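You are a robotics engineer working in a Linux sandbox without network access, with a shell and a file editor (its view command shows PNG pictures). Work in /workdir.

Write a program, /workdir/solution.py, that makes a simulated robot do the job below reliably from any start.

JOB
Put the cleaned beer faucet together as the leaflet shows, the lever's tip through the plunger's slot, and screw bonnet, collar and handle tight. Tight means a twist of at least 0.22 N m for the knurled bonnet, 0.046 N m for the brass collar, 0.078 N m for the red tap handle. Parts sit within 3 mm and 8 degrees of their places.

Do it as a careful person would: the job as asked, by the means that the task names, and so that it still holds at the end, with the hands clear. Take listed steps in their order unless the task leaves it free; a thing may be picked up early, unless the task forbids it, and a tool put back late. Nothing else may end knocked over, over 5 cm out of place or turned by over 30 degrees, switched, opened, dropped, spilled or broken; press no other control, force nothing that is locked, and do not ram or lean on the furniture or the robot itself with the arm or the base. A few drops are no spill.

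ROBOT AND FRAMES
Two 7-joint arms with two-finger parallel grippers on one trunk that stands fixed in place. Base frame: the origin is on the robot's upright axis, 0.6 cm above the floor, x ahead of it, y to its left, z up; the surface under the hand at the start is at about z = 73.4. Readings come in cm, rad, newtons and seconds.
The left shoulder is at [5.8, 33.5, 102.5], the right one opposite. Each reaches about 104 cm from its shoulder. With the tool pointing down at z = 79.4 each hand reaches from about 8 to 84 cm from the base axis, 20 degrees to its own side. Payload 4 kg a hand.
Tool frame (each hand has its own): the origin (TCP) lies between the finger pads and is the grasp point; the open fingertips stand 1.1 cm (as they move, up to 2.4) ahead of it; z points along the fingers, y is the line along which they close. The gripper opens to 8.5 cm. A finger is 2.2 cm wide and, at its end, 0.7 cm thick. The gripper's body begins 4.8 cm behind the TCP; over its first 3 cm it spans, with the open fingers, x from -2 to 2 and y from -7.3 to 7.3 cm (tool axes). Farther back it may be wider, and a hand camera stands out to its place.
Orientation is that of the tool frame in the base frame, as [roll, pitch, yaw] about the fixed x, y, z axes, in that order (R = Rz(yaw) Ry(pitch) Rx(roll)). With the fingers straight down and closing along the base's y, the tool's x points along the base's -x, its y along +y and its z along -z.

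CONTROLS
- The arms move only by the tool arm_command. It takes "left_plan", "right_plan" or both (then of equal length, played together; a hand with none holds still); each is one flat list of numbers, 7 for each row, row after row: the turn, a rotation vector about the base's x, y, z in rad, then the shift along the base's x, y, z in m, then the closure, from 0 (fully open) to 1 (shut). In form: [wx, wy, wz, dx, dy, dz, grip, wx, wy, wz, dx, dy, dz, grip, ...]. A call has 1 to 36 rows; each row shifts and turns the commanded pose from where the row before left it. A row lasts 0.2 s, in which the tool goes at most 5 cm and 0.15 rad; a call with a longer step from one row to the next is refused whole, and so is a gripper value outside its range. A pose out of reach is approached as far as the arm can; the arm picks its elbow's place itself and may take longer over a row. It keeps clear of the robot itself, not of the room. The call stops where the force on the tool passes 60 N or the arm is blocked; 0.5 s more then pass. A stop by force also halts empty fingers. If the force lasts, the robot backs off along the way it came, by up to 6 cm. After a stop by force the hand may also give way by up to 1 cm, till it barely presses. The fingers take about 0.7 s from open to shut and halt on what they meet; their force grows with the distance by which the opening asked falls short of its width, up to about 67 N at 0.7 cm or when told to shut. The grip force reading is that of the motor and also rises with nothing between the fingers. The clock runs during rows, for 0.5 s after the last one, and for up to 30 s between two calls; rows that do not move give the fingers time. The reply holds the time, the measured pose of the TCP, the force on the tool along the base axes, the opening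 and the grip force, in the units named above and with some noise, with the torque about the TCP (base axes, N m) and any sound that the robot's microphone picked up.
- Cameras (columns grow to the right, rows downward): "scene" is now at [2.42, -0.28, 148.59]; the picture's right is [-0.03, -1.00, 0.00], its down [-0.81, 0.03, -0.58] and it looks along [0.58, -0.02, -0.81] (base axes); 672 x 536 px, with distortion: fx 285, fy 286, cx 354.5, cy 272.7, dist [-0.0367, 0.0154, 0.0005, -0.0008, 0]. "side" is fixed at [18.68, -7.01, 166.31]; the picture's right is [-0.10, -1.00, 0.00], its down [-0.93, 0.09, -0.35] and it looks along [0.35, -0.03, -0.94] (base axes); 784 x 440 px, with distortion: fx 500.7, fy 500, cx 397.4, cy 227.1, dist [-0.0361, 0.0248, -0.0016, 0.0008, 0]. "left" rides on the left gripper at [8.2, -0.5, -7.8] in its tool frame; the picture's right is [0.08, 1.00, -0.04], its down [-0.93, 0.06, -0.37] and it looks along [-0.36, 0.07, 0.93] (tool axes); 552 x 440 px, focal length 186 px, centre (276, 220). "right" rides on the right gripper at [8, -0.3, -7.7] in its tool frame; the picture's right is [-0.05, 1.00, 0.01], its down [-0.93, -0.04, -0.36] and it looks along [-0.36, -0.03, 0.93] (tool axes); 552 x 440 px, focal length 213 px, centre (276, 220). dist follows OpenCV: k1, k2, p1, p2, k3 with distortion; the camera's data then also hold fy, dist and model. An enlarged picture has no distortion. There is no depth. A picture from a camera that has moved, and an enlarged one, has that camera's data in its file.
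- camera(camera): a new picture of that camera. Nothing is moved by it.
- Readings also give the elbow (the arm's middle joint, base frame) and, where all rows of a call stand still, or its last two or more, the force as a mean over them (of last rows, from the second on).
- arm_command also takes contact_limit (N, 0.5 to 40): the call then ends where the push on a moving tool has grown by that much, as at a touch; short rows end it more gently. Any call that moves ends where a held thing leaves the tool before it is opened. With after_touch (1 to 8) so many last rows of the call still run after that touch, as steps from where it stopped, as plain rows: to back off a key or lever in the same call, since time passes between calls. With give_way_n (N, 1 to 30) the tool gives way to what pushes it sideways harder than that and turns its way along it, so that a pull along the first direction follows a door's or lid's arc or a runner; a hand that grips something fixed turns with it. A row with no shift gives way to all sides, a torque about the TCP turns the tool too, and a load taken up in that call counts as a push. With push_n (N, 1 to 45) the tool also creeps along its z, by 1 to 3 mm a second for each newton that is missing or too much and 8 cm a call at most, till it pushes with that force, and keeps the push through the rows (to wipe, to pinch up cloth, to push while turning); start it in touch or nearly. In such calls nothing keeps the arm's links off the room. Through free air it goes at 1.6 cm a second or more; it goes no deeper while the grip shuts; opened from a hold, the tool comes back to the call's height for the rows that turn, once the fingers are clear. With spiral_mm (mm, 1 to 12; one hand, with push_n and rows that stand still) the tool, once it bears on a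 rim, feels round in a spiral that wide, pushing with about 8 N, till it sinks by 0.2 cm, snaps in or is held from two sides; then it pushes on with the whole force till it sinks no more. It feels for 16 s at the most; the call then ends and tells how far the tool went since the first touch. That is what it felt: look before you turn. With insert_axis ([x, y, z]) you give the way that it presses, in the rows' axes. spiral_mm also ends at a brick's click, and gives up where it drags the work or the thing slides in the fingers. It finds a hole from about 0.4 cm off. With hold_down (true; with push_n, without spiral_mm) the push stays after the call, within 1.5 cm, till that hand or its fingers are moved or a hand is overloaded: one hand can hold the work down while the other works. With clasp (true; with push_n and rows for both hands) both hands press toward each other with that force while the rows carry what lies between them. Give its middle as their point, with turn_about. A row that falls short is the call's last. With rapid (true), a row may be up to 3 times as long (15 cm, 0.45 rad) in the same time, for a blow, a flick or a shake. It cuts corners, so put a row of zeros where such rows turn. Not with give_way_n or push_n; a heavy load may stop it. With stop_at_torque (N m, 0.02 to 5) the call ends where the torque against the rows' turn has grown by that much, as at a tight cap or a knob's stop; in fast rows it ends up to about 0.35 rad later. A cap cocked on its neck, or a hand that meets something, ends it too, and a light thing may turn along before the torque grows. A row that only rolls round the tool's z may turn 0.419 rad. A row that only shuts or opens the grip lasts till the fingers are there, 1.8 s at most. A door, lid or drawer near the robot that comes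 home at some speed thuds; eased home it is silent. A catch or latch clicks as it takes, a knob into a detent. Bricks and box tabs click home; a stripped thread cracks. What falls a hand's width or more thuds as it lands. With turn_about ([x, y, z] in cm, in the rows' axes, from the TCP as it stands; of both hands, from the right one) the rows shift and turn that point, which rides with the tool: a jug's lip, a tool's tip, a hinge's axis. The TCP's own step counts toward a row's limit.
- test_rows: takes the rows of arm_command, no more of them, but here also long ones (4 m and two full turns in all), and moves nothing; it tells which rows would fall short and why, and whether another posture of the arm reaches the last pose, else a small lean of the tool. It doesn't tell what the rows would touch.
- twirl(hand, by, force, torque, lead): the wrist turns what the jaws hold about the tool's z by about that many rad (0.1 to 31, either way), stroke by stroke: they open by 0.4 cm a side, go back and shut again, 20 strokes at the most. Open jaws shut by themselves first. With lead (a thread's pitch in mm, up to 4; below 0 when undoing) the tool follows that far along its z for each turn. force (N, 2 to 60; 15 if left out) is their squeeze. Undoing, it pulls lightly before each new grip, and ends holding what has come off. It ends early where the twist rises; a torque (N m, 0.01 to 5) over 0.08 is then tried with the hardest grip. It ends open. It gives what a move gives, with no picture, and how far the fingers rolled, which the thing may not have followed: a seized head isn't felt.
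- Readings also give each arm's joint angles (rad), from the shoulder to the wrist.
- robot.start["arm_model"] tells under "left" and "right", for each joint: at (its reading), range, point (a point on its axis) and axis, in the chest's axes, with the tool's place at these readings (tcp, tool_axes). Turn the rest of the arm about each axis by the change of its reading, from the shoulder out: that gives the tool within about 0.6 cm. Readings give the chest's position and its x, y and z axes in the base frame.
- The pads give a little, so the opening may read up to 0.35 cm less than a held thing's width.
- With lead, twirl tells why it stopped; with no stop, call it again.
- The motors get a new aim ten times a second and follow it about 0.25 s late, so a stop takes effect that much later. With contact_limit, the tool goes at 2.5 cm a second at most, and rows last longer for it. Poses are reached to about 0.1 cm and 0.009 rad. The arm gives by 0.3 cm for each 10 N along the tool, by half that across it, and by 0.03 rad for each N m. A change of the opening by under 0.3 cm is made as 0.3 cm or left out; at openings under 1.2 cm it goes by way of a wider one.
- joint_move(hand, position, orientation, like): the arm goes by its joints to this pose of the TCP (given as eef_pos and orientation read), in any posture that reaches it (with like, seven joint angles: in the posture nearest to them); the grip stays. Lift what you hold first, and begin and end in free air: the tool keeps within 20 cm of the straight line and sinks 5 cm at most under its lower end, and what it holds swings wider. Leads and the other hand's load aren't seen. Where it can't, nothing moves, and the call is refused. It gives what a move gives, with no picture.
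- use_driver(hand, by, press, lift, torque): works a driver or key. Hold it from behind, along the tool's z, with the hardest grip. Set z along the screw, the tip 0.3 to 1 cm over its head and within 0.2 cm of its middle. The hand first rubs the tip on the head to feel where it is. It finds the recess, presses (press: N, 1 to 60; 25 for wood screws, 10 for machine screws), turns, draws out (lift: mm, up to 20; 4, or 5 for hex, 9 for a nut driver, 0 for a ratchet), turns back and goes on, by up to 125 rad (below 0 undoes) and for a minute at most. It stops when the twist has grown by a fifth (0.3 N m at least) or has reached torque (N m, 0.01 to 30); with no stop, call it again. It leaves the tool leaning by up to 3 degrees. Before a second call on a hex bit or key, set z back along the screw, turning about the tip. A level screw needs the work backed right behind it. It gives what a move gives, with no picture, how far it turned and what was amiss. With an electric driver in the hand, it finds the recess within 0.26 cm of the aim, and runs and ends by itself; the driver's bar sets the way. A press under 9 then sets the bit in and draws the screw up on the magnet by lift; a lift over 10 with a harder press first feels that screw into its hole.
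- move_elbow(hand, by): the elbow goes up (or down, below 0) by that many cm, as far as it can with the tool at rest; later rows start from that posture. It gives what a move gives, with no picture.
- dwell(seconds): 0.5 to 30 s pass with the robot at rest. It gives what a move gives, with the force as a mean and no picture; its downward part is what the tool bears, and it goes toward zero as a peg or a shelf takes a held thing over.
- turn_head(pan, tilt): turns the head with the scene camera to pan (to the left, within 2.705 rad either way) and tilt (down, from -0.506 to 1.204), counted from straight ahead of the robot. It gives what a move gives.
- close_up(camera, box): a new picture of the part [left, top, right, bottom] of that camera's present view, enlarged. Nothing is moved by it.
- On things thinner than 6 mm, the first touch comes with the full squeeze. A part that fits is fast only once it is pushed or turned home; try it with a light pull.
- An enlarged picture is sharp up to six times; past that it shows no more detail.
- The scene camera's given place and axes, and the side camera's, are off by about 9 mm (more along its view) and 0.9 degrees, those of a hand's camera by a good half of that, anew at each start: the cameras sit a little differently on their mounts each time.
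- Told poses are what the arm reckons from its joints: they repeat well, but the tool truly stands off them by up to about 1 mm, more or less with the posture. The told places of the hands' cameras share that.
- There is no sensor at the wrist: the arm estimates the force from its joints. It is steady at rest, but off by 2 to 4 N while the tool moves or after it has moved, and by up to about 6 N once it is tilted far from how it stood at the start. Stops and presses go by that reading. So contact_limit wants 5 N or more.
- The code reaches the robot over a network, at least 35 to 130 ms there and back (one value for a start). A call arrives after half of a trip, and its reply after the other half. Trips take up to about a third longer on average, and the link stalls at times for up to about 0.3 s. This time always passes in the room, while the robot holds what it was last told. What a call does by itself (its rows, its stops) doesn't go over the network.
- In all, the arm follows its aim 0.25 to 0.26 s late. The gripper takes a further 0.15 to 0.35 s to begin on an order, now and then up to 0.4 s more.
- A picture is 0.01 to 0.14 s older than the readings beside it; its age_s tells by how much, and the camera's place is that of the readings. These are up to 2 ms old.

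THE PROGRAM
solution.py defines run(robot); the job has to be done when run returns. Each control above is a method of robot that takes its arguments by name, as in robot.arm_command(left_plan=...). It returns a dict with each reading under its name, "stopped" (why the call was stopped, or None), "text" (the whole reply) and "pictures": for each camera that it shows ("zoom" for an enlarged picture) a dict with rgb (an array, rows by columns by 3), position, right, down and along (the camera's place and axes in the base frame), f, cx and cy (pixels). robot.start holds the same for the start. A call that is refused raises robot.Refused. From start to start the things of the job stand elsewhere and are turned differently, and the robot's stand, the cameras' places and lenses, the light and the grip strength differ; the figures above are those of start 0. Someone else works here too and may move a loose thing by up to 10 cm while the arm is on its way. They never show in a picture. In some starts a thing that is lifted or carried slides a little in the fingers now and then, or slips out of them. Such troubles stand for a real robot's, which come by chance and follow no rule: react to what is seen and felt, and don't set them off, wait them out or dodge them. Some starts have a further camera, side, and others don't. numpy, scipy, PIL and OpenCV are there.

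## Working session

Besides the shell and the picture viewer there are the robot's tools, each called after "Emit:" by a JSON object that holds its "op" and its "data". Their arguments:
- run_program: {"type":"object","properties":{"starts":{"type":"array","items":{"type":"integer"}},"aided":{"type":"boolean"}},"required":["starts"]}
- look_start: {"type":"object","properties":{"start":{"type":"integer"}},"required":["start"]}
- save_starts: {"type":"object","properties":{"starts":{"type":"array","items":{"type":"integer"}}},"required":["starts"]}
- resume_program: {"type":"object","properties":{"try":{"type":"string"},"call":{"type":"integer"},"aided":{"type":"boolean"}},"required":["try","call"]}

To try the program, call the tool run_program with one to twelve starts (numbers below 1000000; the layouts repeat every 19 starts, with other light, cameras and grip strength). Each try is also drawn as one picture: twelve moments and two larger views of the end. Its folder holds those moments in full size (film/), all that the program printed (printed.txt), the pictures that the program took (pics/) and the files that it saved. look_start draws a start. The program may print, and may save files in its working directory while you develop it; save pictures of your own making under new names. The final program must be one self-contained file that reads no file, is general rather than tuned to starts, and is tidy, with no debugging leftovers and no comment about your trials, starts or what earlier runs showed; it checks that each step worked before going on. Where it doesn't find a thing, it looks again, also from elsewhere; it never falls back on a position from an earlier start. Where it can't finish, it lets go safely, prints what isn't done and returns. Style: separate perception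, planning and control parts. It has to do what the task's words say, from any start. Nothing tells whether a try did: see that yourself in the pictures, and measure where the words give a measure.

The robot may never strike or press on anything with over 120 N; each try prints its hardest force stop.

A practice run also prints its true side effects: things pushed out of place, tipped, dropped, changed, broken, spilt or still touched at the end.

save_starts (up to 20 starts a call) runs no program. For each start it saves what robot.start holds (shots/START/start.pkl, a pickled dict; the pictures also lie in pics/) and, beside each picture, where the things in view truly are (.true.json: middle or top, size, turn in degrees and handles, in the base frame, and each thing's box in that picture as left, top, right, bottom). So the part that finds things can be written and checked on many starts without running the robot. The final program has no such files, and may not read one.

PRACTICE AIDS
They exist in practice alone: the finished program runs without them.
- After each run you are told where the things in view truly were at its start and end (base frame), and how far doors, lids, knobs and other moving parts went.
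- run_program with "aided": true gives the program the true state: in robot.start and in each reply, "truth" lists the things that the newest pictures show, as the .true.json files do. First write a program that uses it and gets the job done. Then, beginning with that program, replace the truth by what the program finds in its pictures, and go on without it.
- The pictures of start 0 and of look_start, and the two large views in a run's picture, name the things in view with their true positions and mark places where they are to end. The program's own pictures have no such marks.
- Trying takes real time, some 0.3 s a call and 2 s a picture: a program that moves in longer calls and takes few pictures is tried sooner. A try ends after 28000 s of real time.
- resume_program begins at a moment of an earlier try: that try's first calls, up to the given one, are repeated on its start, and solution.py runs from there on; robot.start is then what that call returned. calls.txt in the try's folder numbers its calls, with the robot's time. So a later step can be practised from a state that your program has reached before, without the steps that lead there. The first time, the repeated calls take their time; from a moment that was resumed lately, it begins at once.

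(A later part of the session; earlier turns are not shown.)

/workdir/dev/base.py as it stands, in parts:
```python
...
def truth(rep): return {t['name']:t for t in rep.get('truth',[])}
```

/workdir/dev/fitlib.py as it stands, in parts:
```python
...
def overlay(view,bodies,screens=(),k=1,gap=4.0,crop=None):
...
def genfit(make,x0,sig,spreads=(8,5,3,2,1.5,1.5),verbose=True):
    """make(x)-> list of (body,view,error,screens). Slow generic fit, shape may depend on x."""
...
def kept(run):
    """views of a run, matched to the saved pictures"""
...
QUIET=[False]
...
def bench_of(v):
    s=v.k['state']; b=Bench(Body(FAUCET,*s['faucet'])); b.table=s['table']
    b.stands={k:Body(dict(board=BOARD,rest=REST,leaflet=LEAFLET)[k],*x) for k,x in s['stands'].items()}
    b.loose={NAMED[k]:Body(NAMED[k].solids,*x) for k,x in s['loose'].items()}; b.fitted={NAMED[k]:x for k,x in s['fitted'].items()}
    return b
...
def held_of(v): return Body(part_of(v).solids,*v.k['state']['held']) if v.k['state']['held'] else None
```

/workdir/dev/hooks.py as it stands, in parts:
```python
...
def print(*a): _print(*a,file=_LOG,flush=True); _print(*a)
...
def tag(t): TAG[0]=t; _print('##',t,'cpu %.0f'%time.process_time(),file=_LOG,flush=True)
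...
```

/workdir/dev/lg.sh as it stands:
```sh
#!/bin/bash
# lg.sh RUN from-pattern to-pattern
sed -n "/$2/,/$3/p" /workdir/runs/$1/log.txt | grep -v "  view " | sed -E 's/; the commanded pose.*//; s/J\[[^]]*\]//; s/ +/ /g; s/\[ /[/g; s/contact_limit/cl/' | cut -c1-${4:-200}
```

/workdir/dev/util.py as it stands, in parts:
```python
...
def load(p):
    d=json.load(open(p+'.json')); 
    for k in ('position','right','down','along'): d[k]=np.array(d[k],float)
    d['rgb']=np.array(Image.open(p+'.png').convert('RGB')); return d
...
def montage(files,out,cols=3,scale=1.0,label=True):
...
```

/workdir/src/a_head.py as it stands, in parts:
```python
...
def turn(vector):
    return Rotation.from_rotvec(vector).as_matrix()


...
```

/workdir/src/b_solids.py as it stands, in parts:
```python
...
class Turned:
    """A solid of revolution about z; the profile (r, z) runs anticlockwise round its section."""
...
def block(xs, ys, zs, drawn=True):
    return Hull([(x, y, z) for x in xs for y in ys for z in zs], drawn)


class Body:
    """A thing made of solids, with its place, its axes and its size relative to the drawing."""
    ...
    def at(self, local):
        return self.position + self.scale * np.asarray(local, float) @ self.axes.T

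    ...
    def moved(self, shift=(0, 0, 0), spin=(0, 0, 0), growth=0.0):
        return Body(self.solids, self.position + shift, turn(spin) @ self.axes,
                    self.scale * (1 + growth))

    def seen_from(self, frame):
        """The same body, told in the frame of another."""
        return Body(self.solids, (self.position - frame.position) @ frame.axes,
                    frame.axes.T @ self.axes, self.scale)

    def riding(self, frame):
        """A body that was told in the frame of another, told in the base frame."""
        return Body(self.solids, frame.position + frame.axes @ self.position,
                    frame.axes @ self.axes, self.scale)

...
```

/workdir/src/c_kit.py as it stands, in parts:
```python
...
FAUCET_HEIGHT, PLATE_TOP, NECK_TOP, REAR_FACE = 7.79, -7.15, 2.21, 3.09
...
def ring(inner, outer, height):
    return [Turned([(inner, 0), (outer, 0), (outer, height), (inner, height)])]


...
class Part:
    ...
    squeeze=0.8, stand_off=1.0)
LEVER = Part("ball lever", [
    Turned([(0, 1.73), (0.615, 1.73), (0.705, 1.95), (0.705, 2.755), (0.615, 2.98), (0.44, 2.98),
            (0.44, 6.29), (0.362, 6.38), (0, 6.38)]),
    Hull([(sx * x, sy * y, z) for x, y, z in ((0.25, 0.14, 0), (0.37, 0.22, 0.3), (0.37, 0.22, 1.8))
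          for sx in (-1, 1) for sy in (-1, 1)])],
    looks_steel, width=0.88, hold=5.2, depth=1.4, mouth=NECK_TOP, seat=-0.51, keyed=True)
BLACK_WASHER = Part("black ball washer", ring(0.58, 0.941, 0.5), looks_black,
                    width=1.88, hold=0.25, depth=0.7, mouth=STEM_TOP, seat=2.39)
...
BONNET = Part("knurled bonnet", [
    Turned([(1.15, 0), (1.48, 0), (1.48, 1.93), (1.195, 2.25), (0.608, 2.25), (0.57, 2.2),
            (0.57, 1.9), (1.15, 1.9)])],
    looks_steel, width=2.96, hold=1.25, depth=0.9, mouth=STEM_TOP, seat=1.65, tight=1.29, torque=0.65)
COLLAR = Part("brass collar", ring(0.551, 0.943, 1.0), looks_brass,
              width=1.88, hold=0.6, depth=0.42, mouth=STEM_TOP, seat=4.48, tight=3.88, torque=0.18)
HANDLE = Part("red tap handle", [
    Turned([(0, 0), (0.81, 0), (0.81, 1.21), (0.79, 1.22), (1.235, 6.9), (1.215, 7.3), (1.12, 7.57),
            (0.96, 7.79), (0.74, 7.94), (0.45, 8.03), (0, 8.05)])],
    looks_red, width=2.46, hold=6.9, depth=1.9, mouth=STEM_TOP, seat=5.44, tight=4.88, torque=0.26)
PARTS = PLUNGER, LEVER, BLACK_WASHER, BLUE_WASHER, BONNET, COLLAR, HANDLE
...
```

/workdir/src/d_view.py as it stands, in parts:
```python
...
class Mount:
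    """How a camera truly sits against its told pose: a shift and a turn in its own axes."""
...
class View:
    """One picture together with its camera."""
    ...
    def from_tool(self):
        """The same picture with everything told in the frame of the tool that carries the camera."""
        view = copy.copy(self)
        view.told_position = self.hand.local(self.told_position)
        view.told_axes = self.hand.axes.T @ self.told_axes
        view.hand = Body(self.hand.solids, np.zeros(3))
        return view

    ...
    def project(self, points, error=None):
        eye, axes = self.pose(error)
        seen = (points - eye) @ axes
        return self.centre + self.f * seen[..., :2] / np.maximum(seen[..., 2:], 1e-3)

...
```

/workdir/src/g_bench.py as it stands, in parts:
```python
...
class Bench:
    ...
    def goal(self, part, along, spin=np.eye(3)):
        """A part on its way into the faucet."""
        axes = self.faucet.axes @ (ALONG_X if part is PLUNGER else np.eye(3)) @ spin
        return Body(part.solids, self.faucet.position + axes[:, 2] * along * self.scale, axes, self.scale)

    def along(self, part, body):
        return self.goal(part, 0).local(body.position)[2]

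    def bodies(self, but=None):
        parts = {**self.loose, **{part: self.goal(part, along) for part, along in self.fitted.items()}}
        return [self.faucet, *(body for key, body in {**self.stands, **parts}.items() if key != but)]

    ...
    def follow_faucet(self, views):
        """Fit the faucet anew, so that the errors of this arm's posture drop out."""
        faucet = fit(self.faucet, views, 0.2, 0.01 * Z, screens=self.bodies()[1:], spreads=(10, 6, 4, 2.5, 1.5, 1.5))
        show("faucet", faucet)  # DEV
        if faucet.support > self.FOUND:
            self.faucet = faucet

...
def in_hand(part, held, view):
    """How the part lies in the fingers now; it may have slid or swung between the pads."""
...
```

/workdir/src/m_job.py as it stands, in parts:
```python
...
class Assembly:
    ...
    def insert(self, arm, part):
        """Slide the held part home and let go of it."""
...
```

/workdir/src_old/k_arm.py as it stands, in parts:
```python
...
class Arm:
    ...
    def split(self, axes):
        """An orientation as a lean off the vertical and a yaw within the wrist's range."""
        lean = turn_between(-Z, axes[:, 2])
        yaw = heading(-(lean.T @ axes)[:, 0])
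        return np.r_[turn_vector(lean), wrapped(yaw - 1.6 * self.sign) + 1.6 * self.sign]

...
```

View /workdir/tmp/m.png

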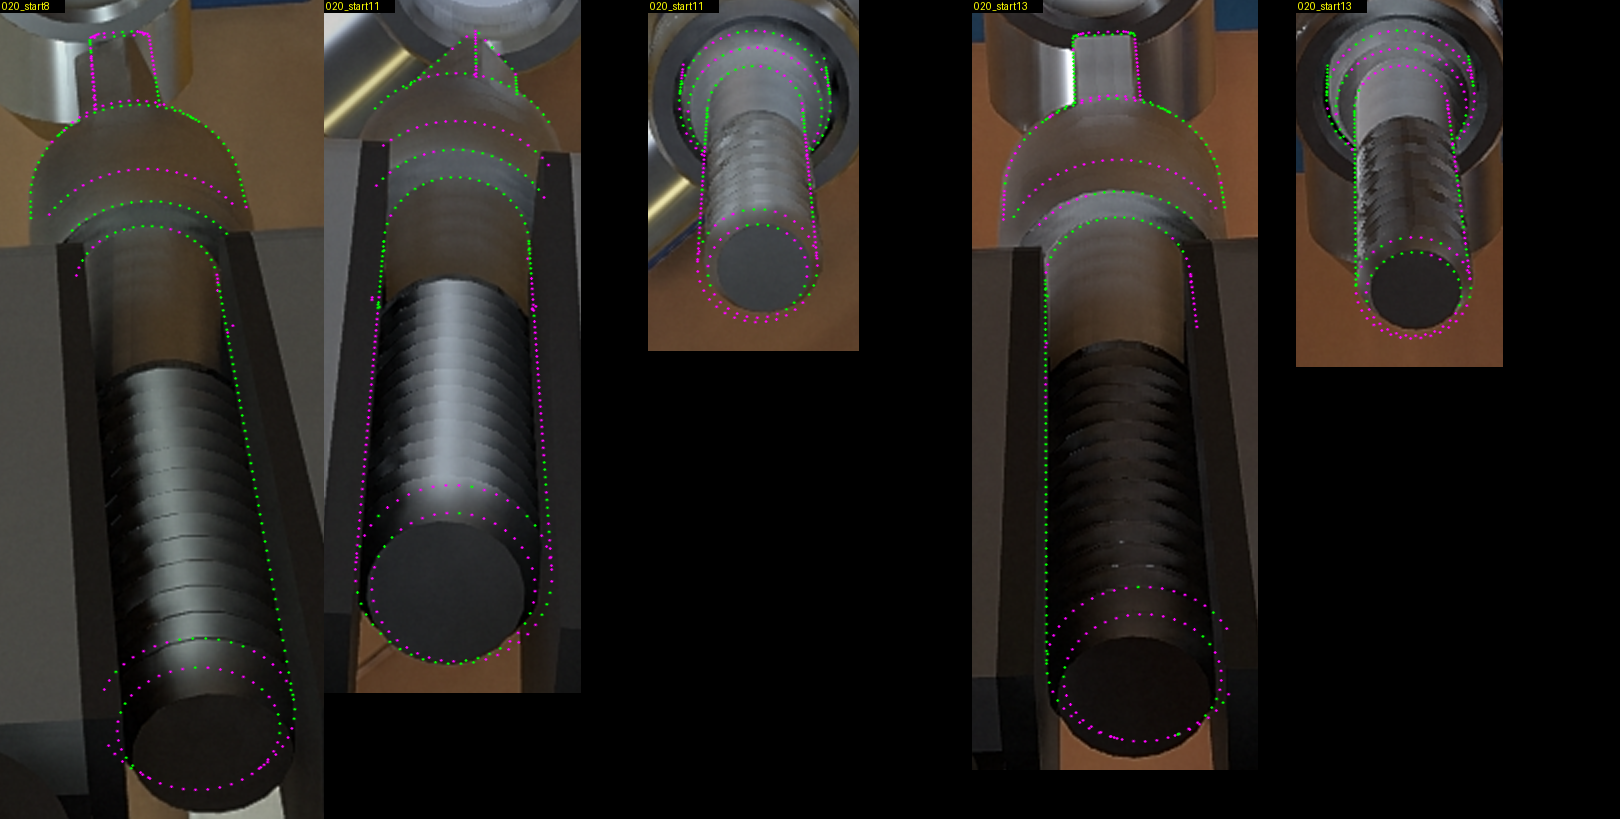

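```bash
cd /workdir/dev && export OMP_NUM_THREADS=1; cat > f1.py <<'E'
from fitlib import *
QUIET[0]=True
items=[]  # (view, body0, screens, group)
g=0
for r in ('020_start8','020_start11','020_start13'):
    K=kept(r); v=K[27]; h=held_of(v); t=v.truth['ball lever']
    b=h.riding(v.hand); b=b.moved(Z*(np.mean(t['foot_top_z'])-b.at(Z*3.19)[2]-0.03)); h=b.seen_from(v.hand)
    items.append((v.from_tool(),h,[],g,np.array([.1,.03,.06,.01,.02,.01]))); g+=1
    if r!='020_start8':
        for v in K[28:]:
            if v.number==28 or (v.tag=='insert black ball washer' and v.k['state']['held'] and v.number<=32):
                bn=bench_of(v)
                if v.k['state']['held']: v.load=held_of(v).riding(v.hand)
                bn.follow_faucet([v]); items.append((v,bn.goal(LEVER,LEVER.seat),bn.bodies(but=LEVER),g,np.array([.03,.03,.03,.005,.005,0]))); g+=1
        v=K[24]; bn=bench_of(v); b=bn.loose[LEVER]; b=b.moved(Z*(np.mean(v.truth['ball lever']['foot_top_z'])-b.at(Z*3.19)[2]))
        print('socket floor',(b.position[2]-bn.table)/bn.scale, bn.table, v.truth['drying board']['foot_top_z'])
        items.append((v,b,bn.bodies(but=LEVER),g,np.array([.1,.1,.06,.01,.01,0]))); g+=1
print(len(items))
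names='rs rb z1 z2 z3 r0 zt rt zc rtop'.split()
p0=[0.615,0.705,1.95,2.755,2.98,0.44,4.25,0.44,6.29,0.362]; s0=[.02,.01,.05,.05,.05,.01,.2,.02,.03,.02]
@lru_cache(None)
def shape(p):
    rs,rb,z1,z2,z3,r0,zt,rt,zc,rtop=p
    return [Turned([(0,1.73),(rs,1.73),(rb-.02,z1-.08),(rb,z1),(rb,z2),(rb-.02,z2+.08),(rs,z3),(r0,z3),(r0,zt),(r0-.03,zt+.01),(rt,zt+.15),(rt,zc),(rtop,6.38),(0,6.38)])]
n=len(p0)
def make(x):
    S=shape(tuple(x[:n]))
    return [(Body(S,b.position+x[n+6*g:n+6*g+3],turn(x[n+6*g+3:n+6*g+6])@b.axes,b.scale),v,v.mount.error,sc) for v,b,sc,g,_ in items]
x0=np.r_[p0,np.zeros(6*len(items))]; sig=np.r_[s0,np.concatenate([i[4] for i in items])]+1e-6
x,sd=genfit(make,x0,sig,(10,8,5,3,2,1.5,1.5))
for a,b_,c in zip(names,x,sd): print(a,round(b_,3),round(c,3))
print(x[n:].reshape(-1,6))
montage([overlay(v,[b],sc,k=2,crop=20) for b,v,e,sc in make(x)],'../tmp/m.png',6,0.9)
E
time python3 f1.py
```

```text
socket floor 0.976486630653129 74.36578200702414 [74.3, 77.2]
socket floor 1.0559539679640921 73.49393822210585 [73.6, 76.4]
11
10 n 2566 inl 0.533 rms 1.345
8 n 2573 inl 0.566 rms 1.134
5 n 2561 inl 0.628 rms 0.766
3 n 2530 inl 0.663 rms 0.529
2 n 2525 inl 0.652 rms 0.406
1.5 n 2544 inl 0.629 rms 0.34
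1.5 n 2547 inl 0.622 rms 0.34
rs 0.626 0.006
rb 0.704 0.005
z1 1.944 0.033
z2 2.748 0.037
z3 2.94 0.019
r0 0.442 0.004
zt 4.198 0.016
rt 0.439 0.004
zc 6.277 0.016
rtop 0.349 0.003
[[ 0.049 -0.002  0.002  0.003  0.006 -0.   ]
 [-0.004 -0.001 -0.001 -0.002  0.008 -0.   ]
 [-0.008 -0.012 -0.003  0.002 -0.001  0.   ]
 [ 0.018  0.015 -0.004 -0.002  0.002 -0.   ]
 [ 0.024  0.009 -0.005 -0.001  0.003 -0.   ]
 [-0.006  0.013 -0.001  0.006 -0.001  0.   ]
 [ 0.06  -0.006  0.004 -0.002  0.008  0.   ]
 [-0.008 -0.017 -0.008  0.002 -0.     0.   ]
 [-0.021 -0.02   0.003  0.002 -0.002 -0.   ]
 [-0.019 -0.011  0.004  0.001 -0.002 -0.   ]
 [-0.02   0.012  0.001 -0.     0.002  0.   ]]
real	0m4.618s
user	0m4.348s
sys	0m0.276s
```

View /workdir/tmp/m.png

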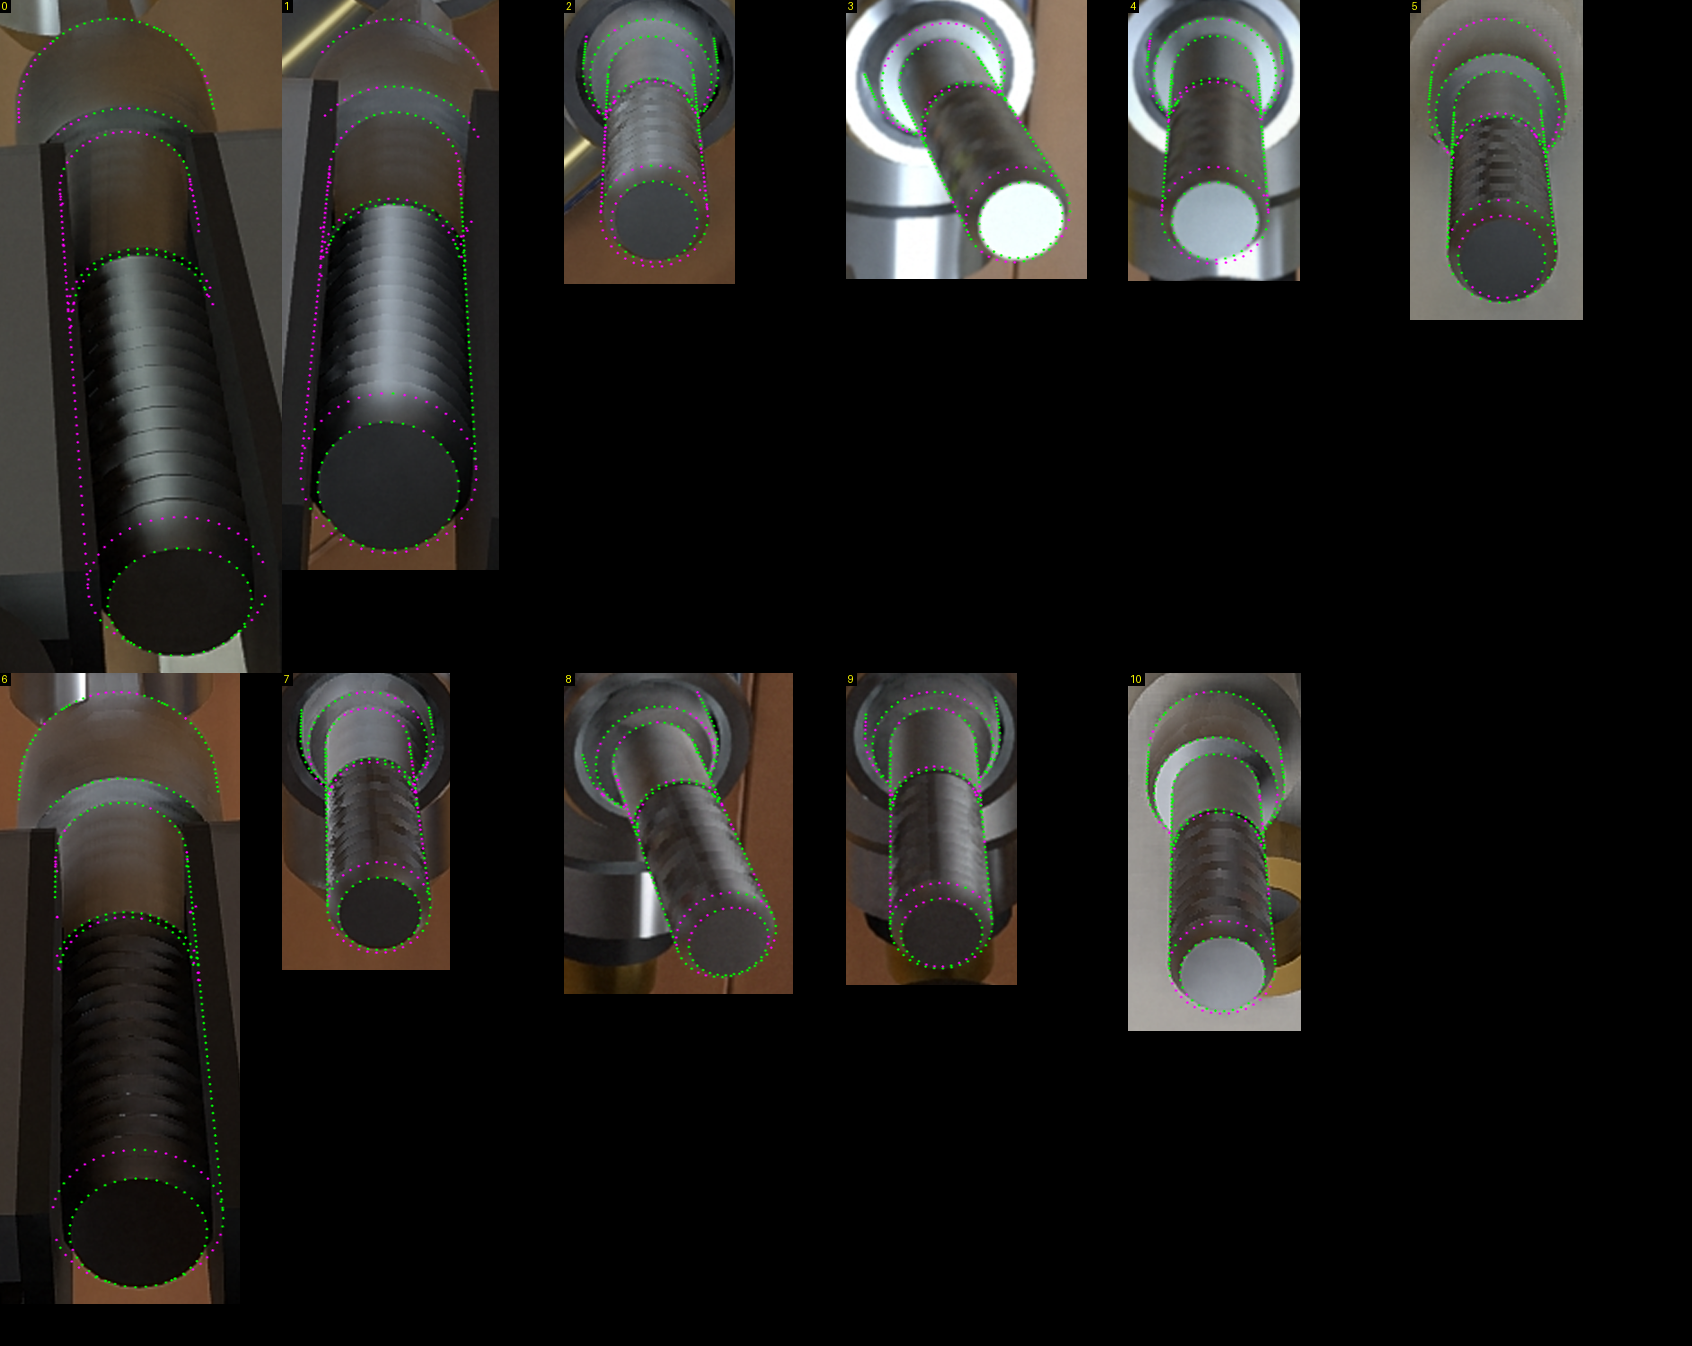

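```bash
cd /workdir/dev && export OMP_NUM_THREADS=1; python3 - <<'E'
import re
p='/workdir/src/c_kit.py'; s=open(p).read()
a=s.index('LEVER = Part('); b=s.index('BLACK_WASHER = Part(')
s=s[:a]+'''LEVER = Part("ball lever", [
    Turned([(0, 1.73), (0.626, 1.73), (0.684, 1.86), (0.704, 1.94), (0.704, 2.75), (0.684, 2.83),
            (0.626, 2.94), (0.442, 2.94), (0.442, 4.2), (0.412, 4.21), (0.439, 4.35), (0.439, 6.12),
            (0.41, 6.26), (0.349, 6.38), (0, 6.38)]),
    block((-0.37, 0.37), (-0.2, 0.2), (0, 1.8), drawn=False)],
    looks_steel, width=0.88, hold=5.2, depth=1.4, mouth=NECK_TOP, seat=-0.51, keyed=True)
'''+s[b:]
open(p,'w').write(s)
E
cat > f2.py <<'E'
from fitlib import *
QUIET[0]=True
def collect(part,runs=('020_start11','020_start13')):
    items=[]
    for r in runs:
        K=[v for v in kept(r) if v.tag.endswith(part.name)]
        pick=[v for v in K if v.tag.startswith('pick')]; ins=[v for v in K if v.tag.startswith('insert')]; ti=[v for v in K if v.tag.startswith('tight')]
        def atz(b,v): return b.moved(Z*(np.mean(v.truth[part.name]['foot_top_z'])-b.at(Z*part.height/2)[2]))
        v=pick[-1]; bn=bench_of(v); items.append((v,atz(bn.loose[part],v),bn.bodies(but=part),[.15,.15,.06,.01,.01,0]))
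        v=ins[-2]; h=in_hand(part,held_of(v),v); items.append((v.from_tool(),atz(h.riding(v.hand),v).seen_from(v.hand),[],[.1,.03,.06,.01,.02,.01]))
        for v in [ins[-1]]+ti[:1]+ti[-2:]:
            bn=bench_of(v); bn.follow_faucet([v]); b=atz(bn.goal(part,0),v); print(r,v.number,'along',round(bn.along(part,b),2)); items.append((v,b,bn.bodies(but=part),[.04,.04,.06,.01,.01,0]))
    return items
def go(items,shape,names,p0,s0):
    n=len(p0); shape=lru_cache(None)(shape)
    def make(x):
        S=shape(tuple(x[:n]))
        return [(Body(S,b.position+x[n+6*g:n+6*g+3],turn(x[n+6*g+3:n+6*g+6])@b.axes,b.scale),v,v.mount.error,sc) for g,(v,b,sc,_) in enumerate(items)]
    x0=np.r_[p0,np.zeros(6*len(items))]; sig=np.r_[s0,np.concatenate([i[3] for i in items])]+1e-6
    x,sd=genfit(make,x0,sig,(10,8,5,3,2,1.5,1.5))
    for a,b_,c in zip(names.split(),x,sd): print(a,round(b_,3),round(c,3))
    print(x[n:].reshape(-1,6)[:,:3].T)
    montage([overlay(v,[b],sc,k=1,crop=20) for b,v,e,sc in make(x)],'../tmp/m.png',6,1.0)
if __name__=='__main__':
    def shape(p):
        rf,zf,rb,r1,z1=p
        return [Turned([(0,0),(rf,0),(rf,zf),(rb,zf),(r1,z1),(r1-.02,7.3),(1.12,7.57),(0.96,7.79),(0.74,7.94),(0.45,8.03),(0,8.05)])]
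    go(collect(HANDLE),shape,'rf zf rb r1 z1',[.84,1.1,.77,1.235,6.9],[.03,.1,.03,.02,.05])
E
time python3 f2.py
```

```text
020_start11 66 along 5.1
020_start11 67 along 4.97
020_start11 69 along 4.78
020_start11 70 along 4.83
020_start13 66 along 5.43
020_start13 67 along 5.4
020_start13 69 along 4.89
020_start13 70 along 4.9
10 n 2868 inl 0.634 rms 1.091
8 n 3123 inl 0.593 rms 1.029
5 n 3135 inl 0.63 rms 0.749
3 n 2858 inl 0.736 rms 0.424
2 n 2887 inl 0.772 rms 0.313
1.5 n 2892 inl 0.755 rms 0.262
1.5 n 2890 inl 0.743 rms 0.265
rf 0.882 0.004
zf 1.218 0.022
rb 0.823 0.004
r1 1.237 0.006
z1 6.896 0.046
[[-0.035 -0.03  -0.048 -0.077 -0.003 -0.02  -0.006 -0.045 -0.006 -0.007 -0.01  -0.011]
 [-0.     0.007 -0.011 -0.022 -0.004  0.005 -0.014 -0.023  0.002  0.007  0.004  0.002]
 [-0.002 -0.016  0.011  0.014  0.009  0.006 -0.006 -0.006  0.008  0.01   0.005  0.002]]
real	0m4.232s
user	0m4.104s
sys	0m0.128s
```

View /workdir/tmp/m.png

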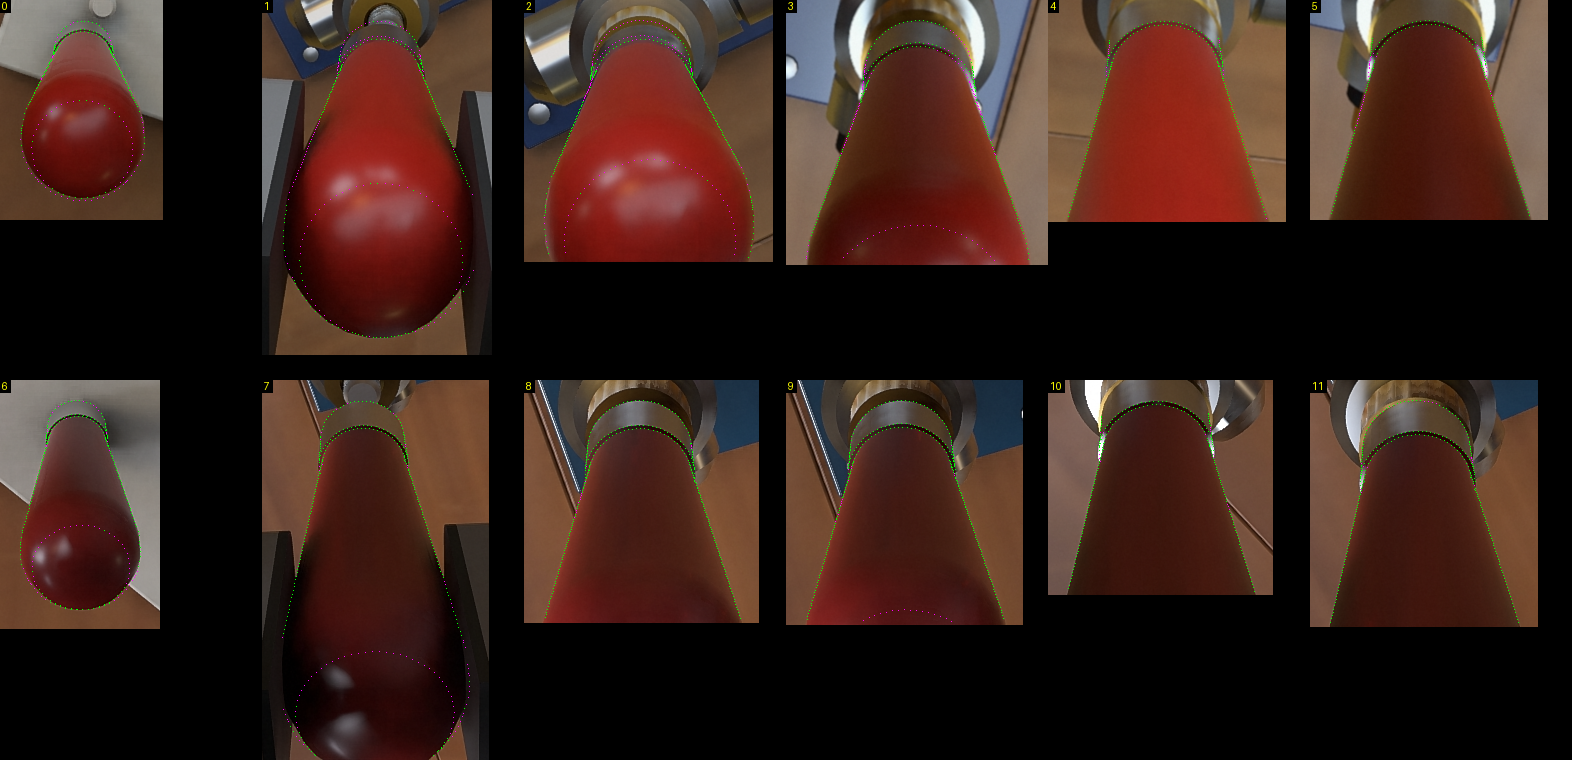

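```bash
cd /workdir/dev && export OMP_NUM_THREADS=1; ./lg.sh 020_start11 "## insert red" "## xx" 200 | grep -v "FIT" | tail -22; python3 - <<'E'
p='/workdir/src/c_kit.py'; s=open(p).read()
a=s.index('    Turned([(0, 0), (0.81, 0)'); b=s.index('    looks_red, width')
s=s[:a]+'''    Turned([(0, 0), (0.882, 0), (0.882, 1.218), (0.823, 1.218), (1.237, 6.9), (1.217, 7.3), (1.12, 7.57),
            (0.96, 7.785), (0.74, 7.94), (0.45, 8.03), (0, 8.05)])],
'''+s[b:]
open(p,'w').write(s)
E
cat > /tmp/a.py <<'E'
import sys; sys.path.insert(0,'/workdir/dev')
from f2 import *
def shape(p):
    r,z1,r2,h,r3,r4,z4=p
    return [Turned([(1.15,0),(r,0),(r,z1),(r2,h),(r3,h),(r4,z4),(r4,1.9),(1.15,1.9)])]
go(collect(BONNET),shape,'r z1 r2 h r3 r4 z4',[1.48,1.93,1.195,2.25,.608,.57,2.2],[.02,.04,.03,.03,.02,.02,.03])
import shutil; shutil.copy('../tmp/m.png','../tmp/m1.png')
def shape(p):
    return ring(*p)
go(collect(COLLAR),shape,'ri ro h',[.551,.943,1],[.02,.02,.02])
montage(['../tmp/m1.png','../tmp/m.png'],'../tmp/m.png',1,1,False)
E
python3 /tmp/a.py | grep -v " inl "
```

```text
 [578.2] r n11 d[0.02 0.19 -4.56] {'cl': 10} p[64.94 -12.54 96.83] lean[0.001 0.002] yaw-1.573 f[0. 1.3 -0.3] w3.63 g0.1 
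 [579.2] r n2 d[0.03 -0.01 -0.03] p[64.95 -12.55 96.84] lean[0.001 0.002] yaw-1.573 f[0.1 1.3 -0.2] w3.63 g0.1 
 [644.2] r {'by': 31, 'force': 15, 'torque': 0.26, 'lead': 1.5} p[64.96 -12.56 96.3 ] lean[0.01 0.006] yaw-5.766 f[-1.4 2.2 1.1] w3.85 g0.0 fingers rolled: 16.755 | strokes: 6
 along red tap handle 4.665101821667515
 TRUE red tap handle ([64.9, -12.6, 92.5], -32.0, 0, [88.1, 96.9])
 [651.6] r n32 d[-0.01 -0.04 -0.19] {'cl': 10} p[64.98 -12.54 95.99] lean[-0.002 0.002] yaw-1.559 f[-0.2 1.6 1.3] w3.85 g0.0 
 [652.6] r n2 d[0.03 0.06 0.03] p[64.97 -12.44 96.1 ] lean[-0.003 0.002] yaw-1.559 f[-0.7 1.5 0.9] w3.85 g0.1 
 [653.6] r n2 d[-0.01 -0.13 0.01] p[64.96 -12.56 96.04] lean[-0.004 0.002] yaw-1.561 f[-0.5 1.7 0.9] w3.85 g0.1 
 [654.6] r n2 d[-0.01 0.07 0.04] p[64.95 -12.55 96.05] lean[-0.004 0.002] yaw-1.559 f[-0.5 1.6 0.9] w3.85 g0.0 
 [655.6] r n2 d[-0.01 0.01 0.03] p[64.95 -12.55 96.14] lean[-0.004 0.002] yaw-1.559 f[-0.6 1.1 0.9] w3.85 g0.1 
 [684.5] r {'by': 31, 'force': 15, 'torque': 0.26, 'lead': 1.5} p[64.92 -12.57 96.05] lean[-0.001 0.009] yaw-3.229 f[0.1 1.8 0.5] w3.85 g0.0 fingers rolled: 4.416 | strokes: 4 | stopped: the twist at 
 along red tap handle 4.548750088988806
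 TRUE red tap handle ([64.9, -12.6, 92.4], 57.0, 0, [88.0, 96.7])
 [688.1] r n13 d[0.01 0.04 -0.15] {'cl': 10} p[64.91 -12.56 95.95] lean[-0. 0.001] yaw-1.566 f[0.3 1.6 0.2] w3.85 g0.1 
 [700.1] r {'by': 31, 'force': 15, 'torque': 0.26, 'lead': 1.5} p[64.9 -12.51 95.97] lean[0.002 -0.002] yaw-1.582 f[-0.1 2. 1.1] w3.85 g0.0 fingers rolled: 0.017 | strokes: 2 | stopped: the twist at t
 along red tap handle 4.602005784316631
 TRUE red tap handle ([64.9, -12.6, 92.4], 58.0, 0, [88.0, 96.7])
 [701.9] r n4 d[0. 0. 4.2] p[64.89 -12.53 100.14] lean[0.002 -0.002] yaw-1.582 f[-0.7 1.1 1.1] w3.85 g0.0 
 [702.7] r n1 d[-0.01 -0.02 0.34] p[64.89 -12.55 100.49] lean[0.002 -0.004] yaw-1.582 f[-0.3 2.1 0.4] w3.85 g0.0 
 [706.2] r n14 d[-24.89 -45.47 -0.51] p[40.07 -58.1 100. ] lean[-0.001 0.005] yaw-2.201 f[-0.8 1.9 0.8] w3.85 g0.0 
done
 cpu 54.041094459
020_start11 46 along 1.8
020_start11 47 along 1.83
020_start11 49 along 1.38
020_start11 50 along 1.39
020_start13 46 along 1.7
020_start13 47 along 1.66
020_start13 49 along 1.33
020_start13 50 along 1.34
r 1.49 0.003
z1 1.908 0.006
r2 1.196 0.003
h 2.241 0.007
r3 0.605 0.004
r4 0.554 0.004
z4 2.172 0.009
[[-0.042 -0.066 -0.013 -0.011  0.031  0.016  0.034 -0.017  0.01   0.015 -0.011  0.015]
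 [-0.006 -0.002  0.011  0.007 -0.022 -0.011  0.021  0.    -0.006  0.003 -0.001 -0.005]
 [ 0.029 -0.084  0.003  0.008 -0.01  -0.004 -0.018  0.006 -0.012 -0.017 -0.016 -0.022]]
020_start11 56 along 4.53
020_start11 57 along 4.63
020_start11 59 along 3.83
020_start11 60 along 3.83
020_start13 56 along 4.44
020_start13 57 along 4.43
020_start13 59 along 3.89
020_start13 60 along 3.88
ri 0.552 0.003
ro 0.945 0.002
h 1.007 0.008
[[ 0.015 -0.021 -0.036 -0.006 -0.002  0.025  0.021  0.002 -0.005 -0.003  0.    -0.006]
 [-0.097 -0.002 -0.054  0.024 -0.005 -0.008 -0.002 -0.003  0.011  0.013  0.011  0.01 ]
 [ 0.02  -0.038 -0.038 -0.014  0.012  0.006 -0.012  0.023  0.002  0.003  0.012  0.011]]
```

View /workdir/tmp/m.png

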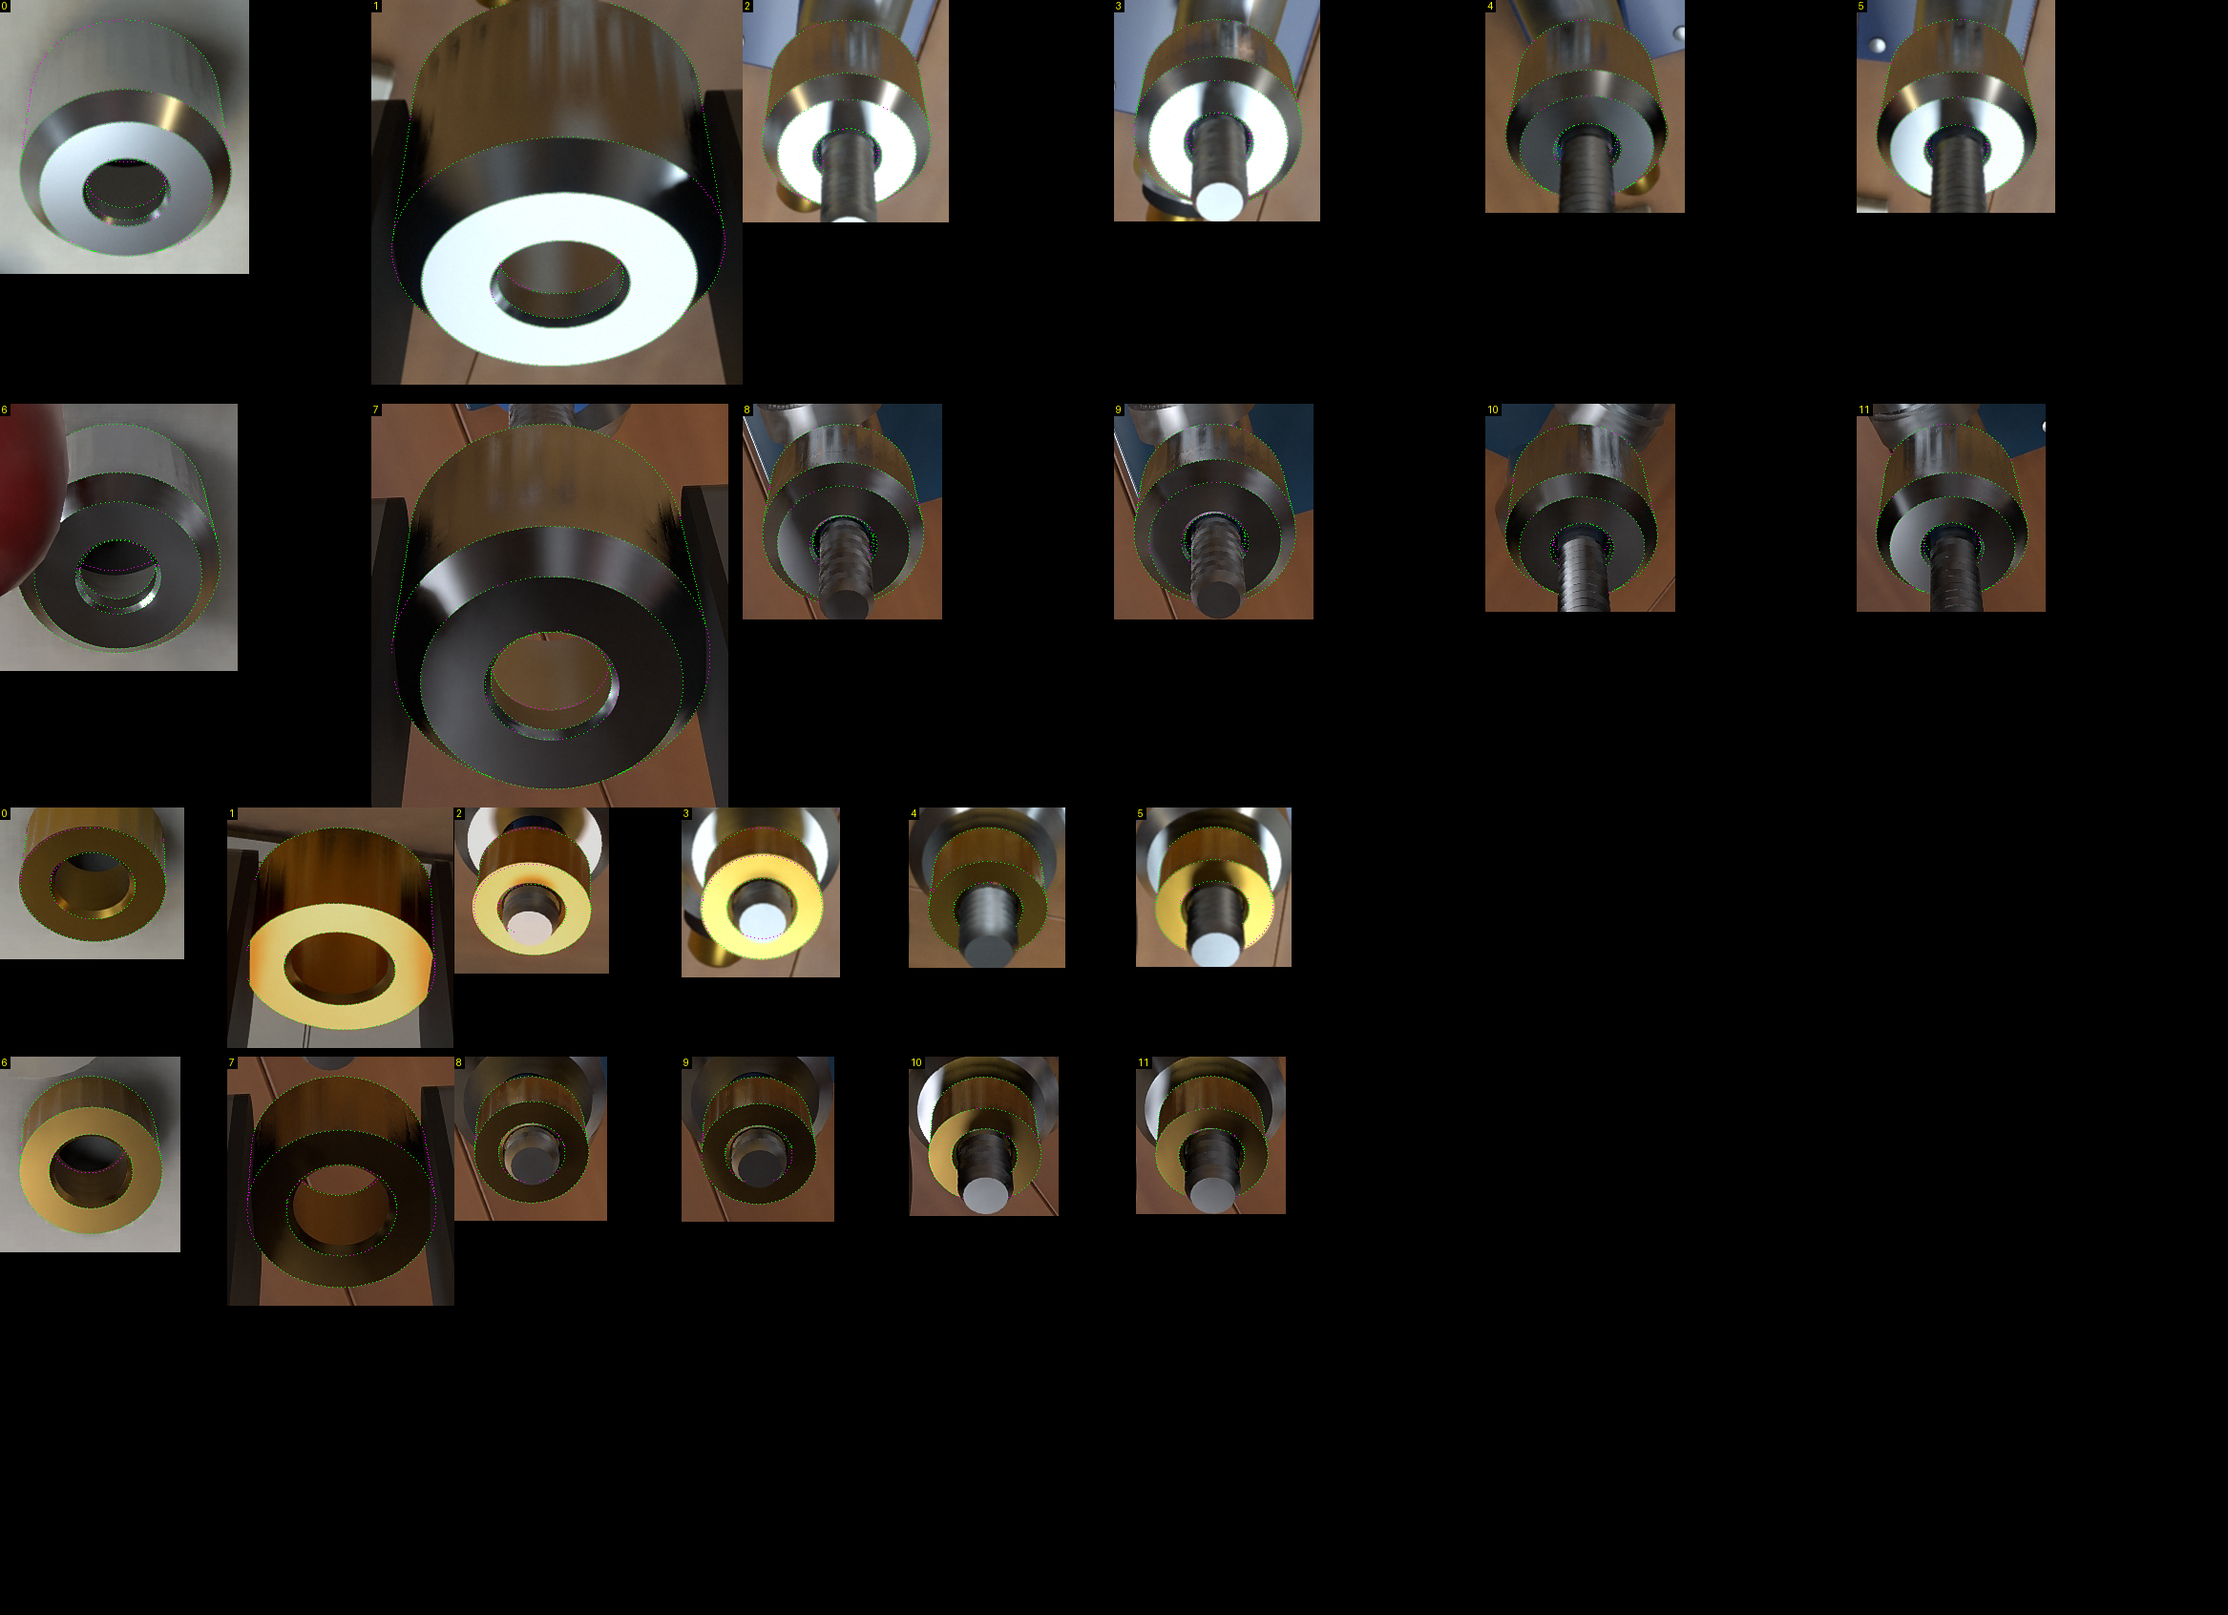

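```bash
cd /workdir/dev && export OMP_NUM_THREADS=1; cat > /tmp/a.py <<'E'
import sys; sys.path.insert(0,'/workdir/dev')
from fitlib import *
ims=[]
for s in (3,14,16):
    p=load(f'/workdir/shots/{s}/pics/000_scene'); v=View(p,Mount()); im=v.rgb.copy()
    for z,c in ((0,(0,255,0)),(90,(255,255,0))):
        for y in (60,80,100):
            q=v.project(np.array([[20,y,z],[140,y,z]],float)).astype(int); cv2.line(im,tuple(q[0].tolist()),tuple(q[1].tolist()),c,1)
    q=v.project(np.array([40,58,98.])).astype(int); cv2.circle(im,tuple(q.tolist()),5,(255,0,0),-1)
    ims.append((255*(im/255)**.6).astype(np.uint8))
montage(ims,'/workdir/tmp/m.png',3,0.8,[3,14,16])
E
python3 /tmp/a.py
```

```text
(no output)
```

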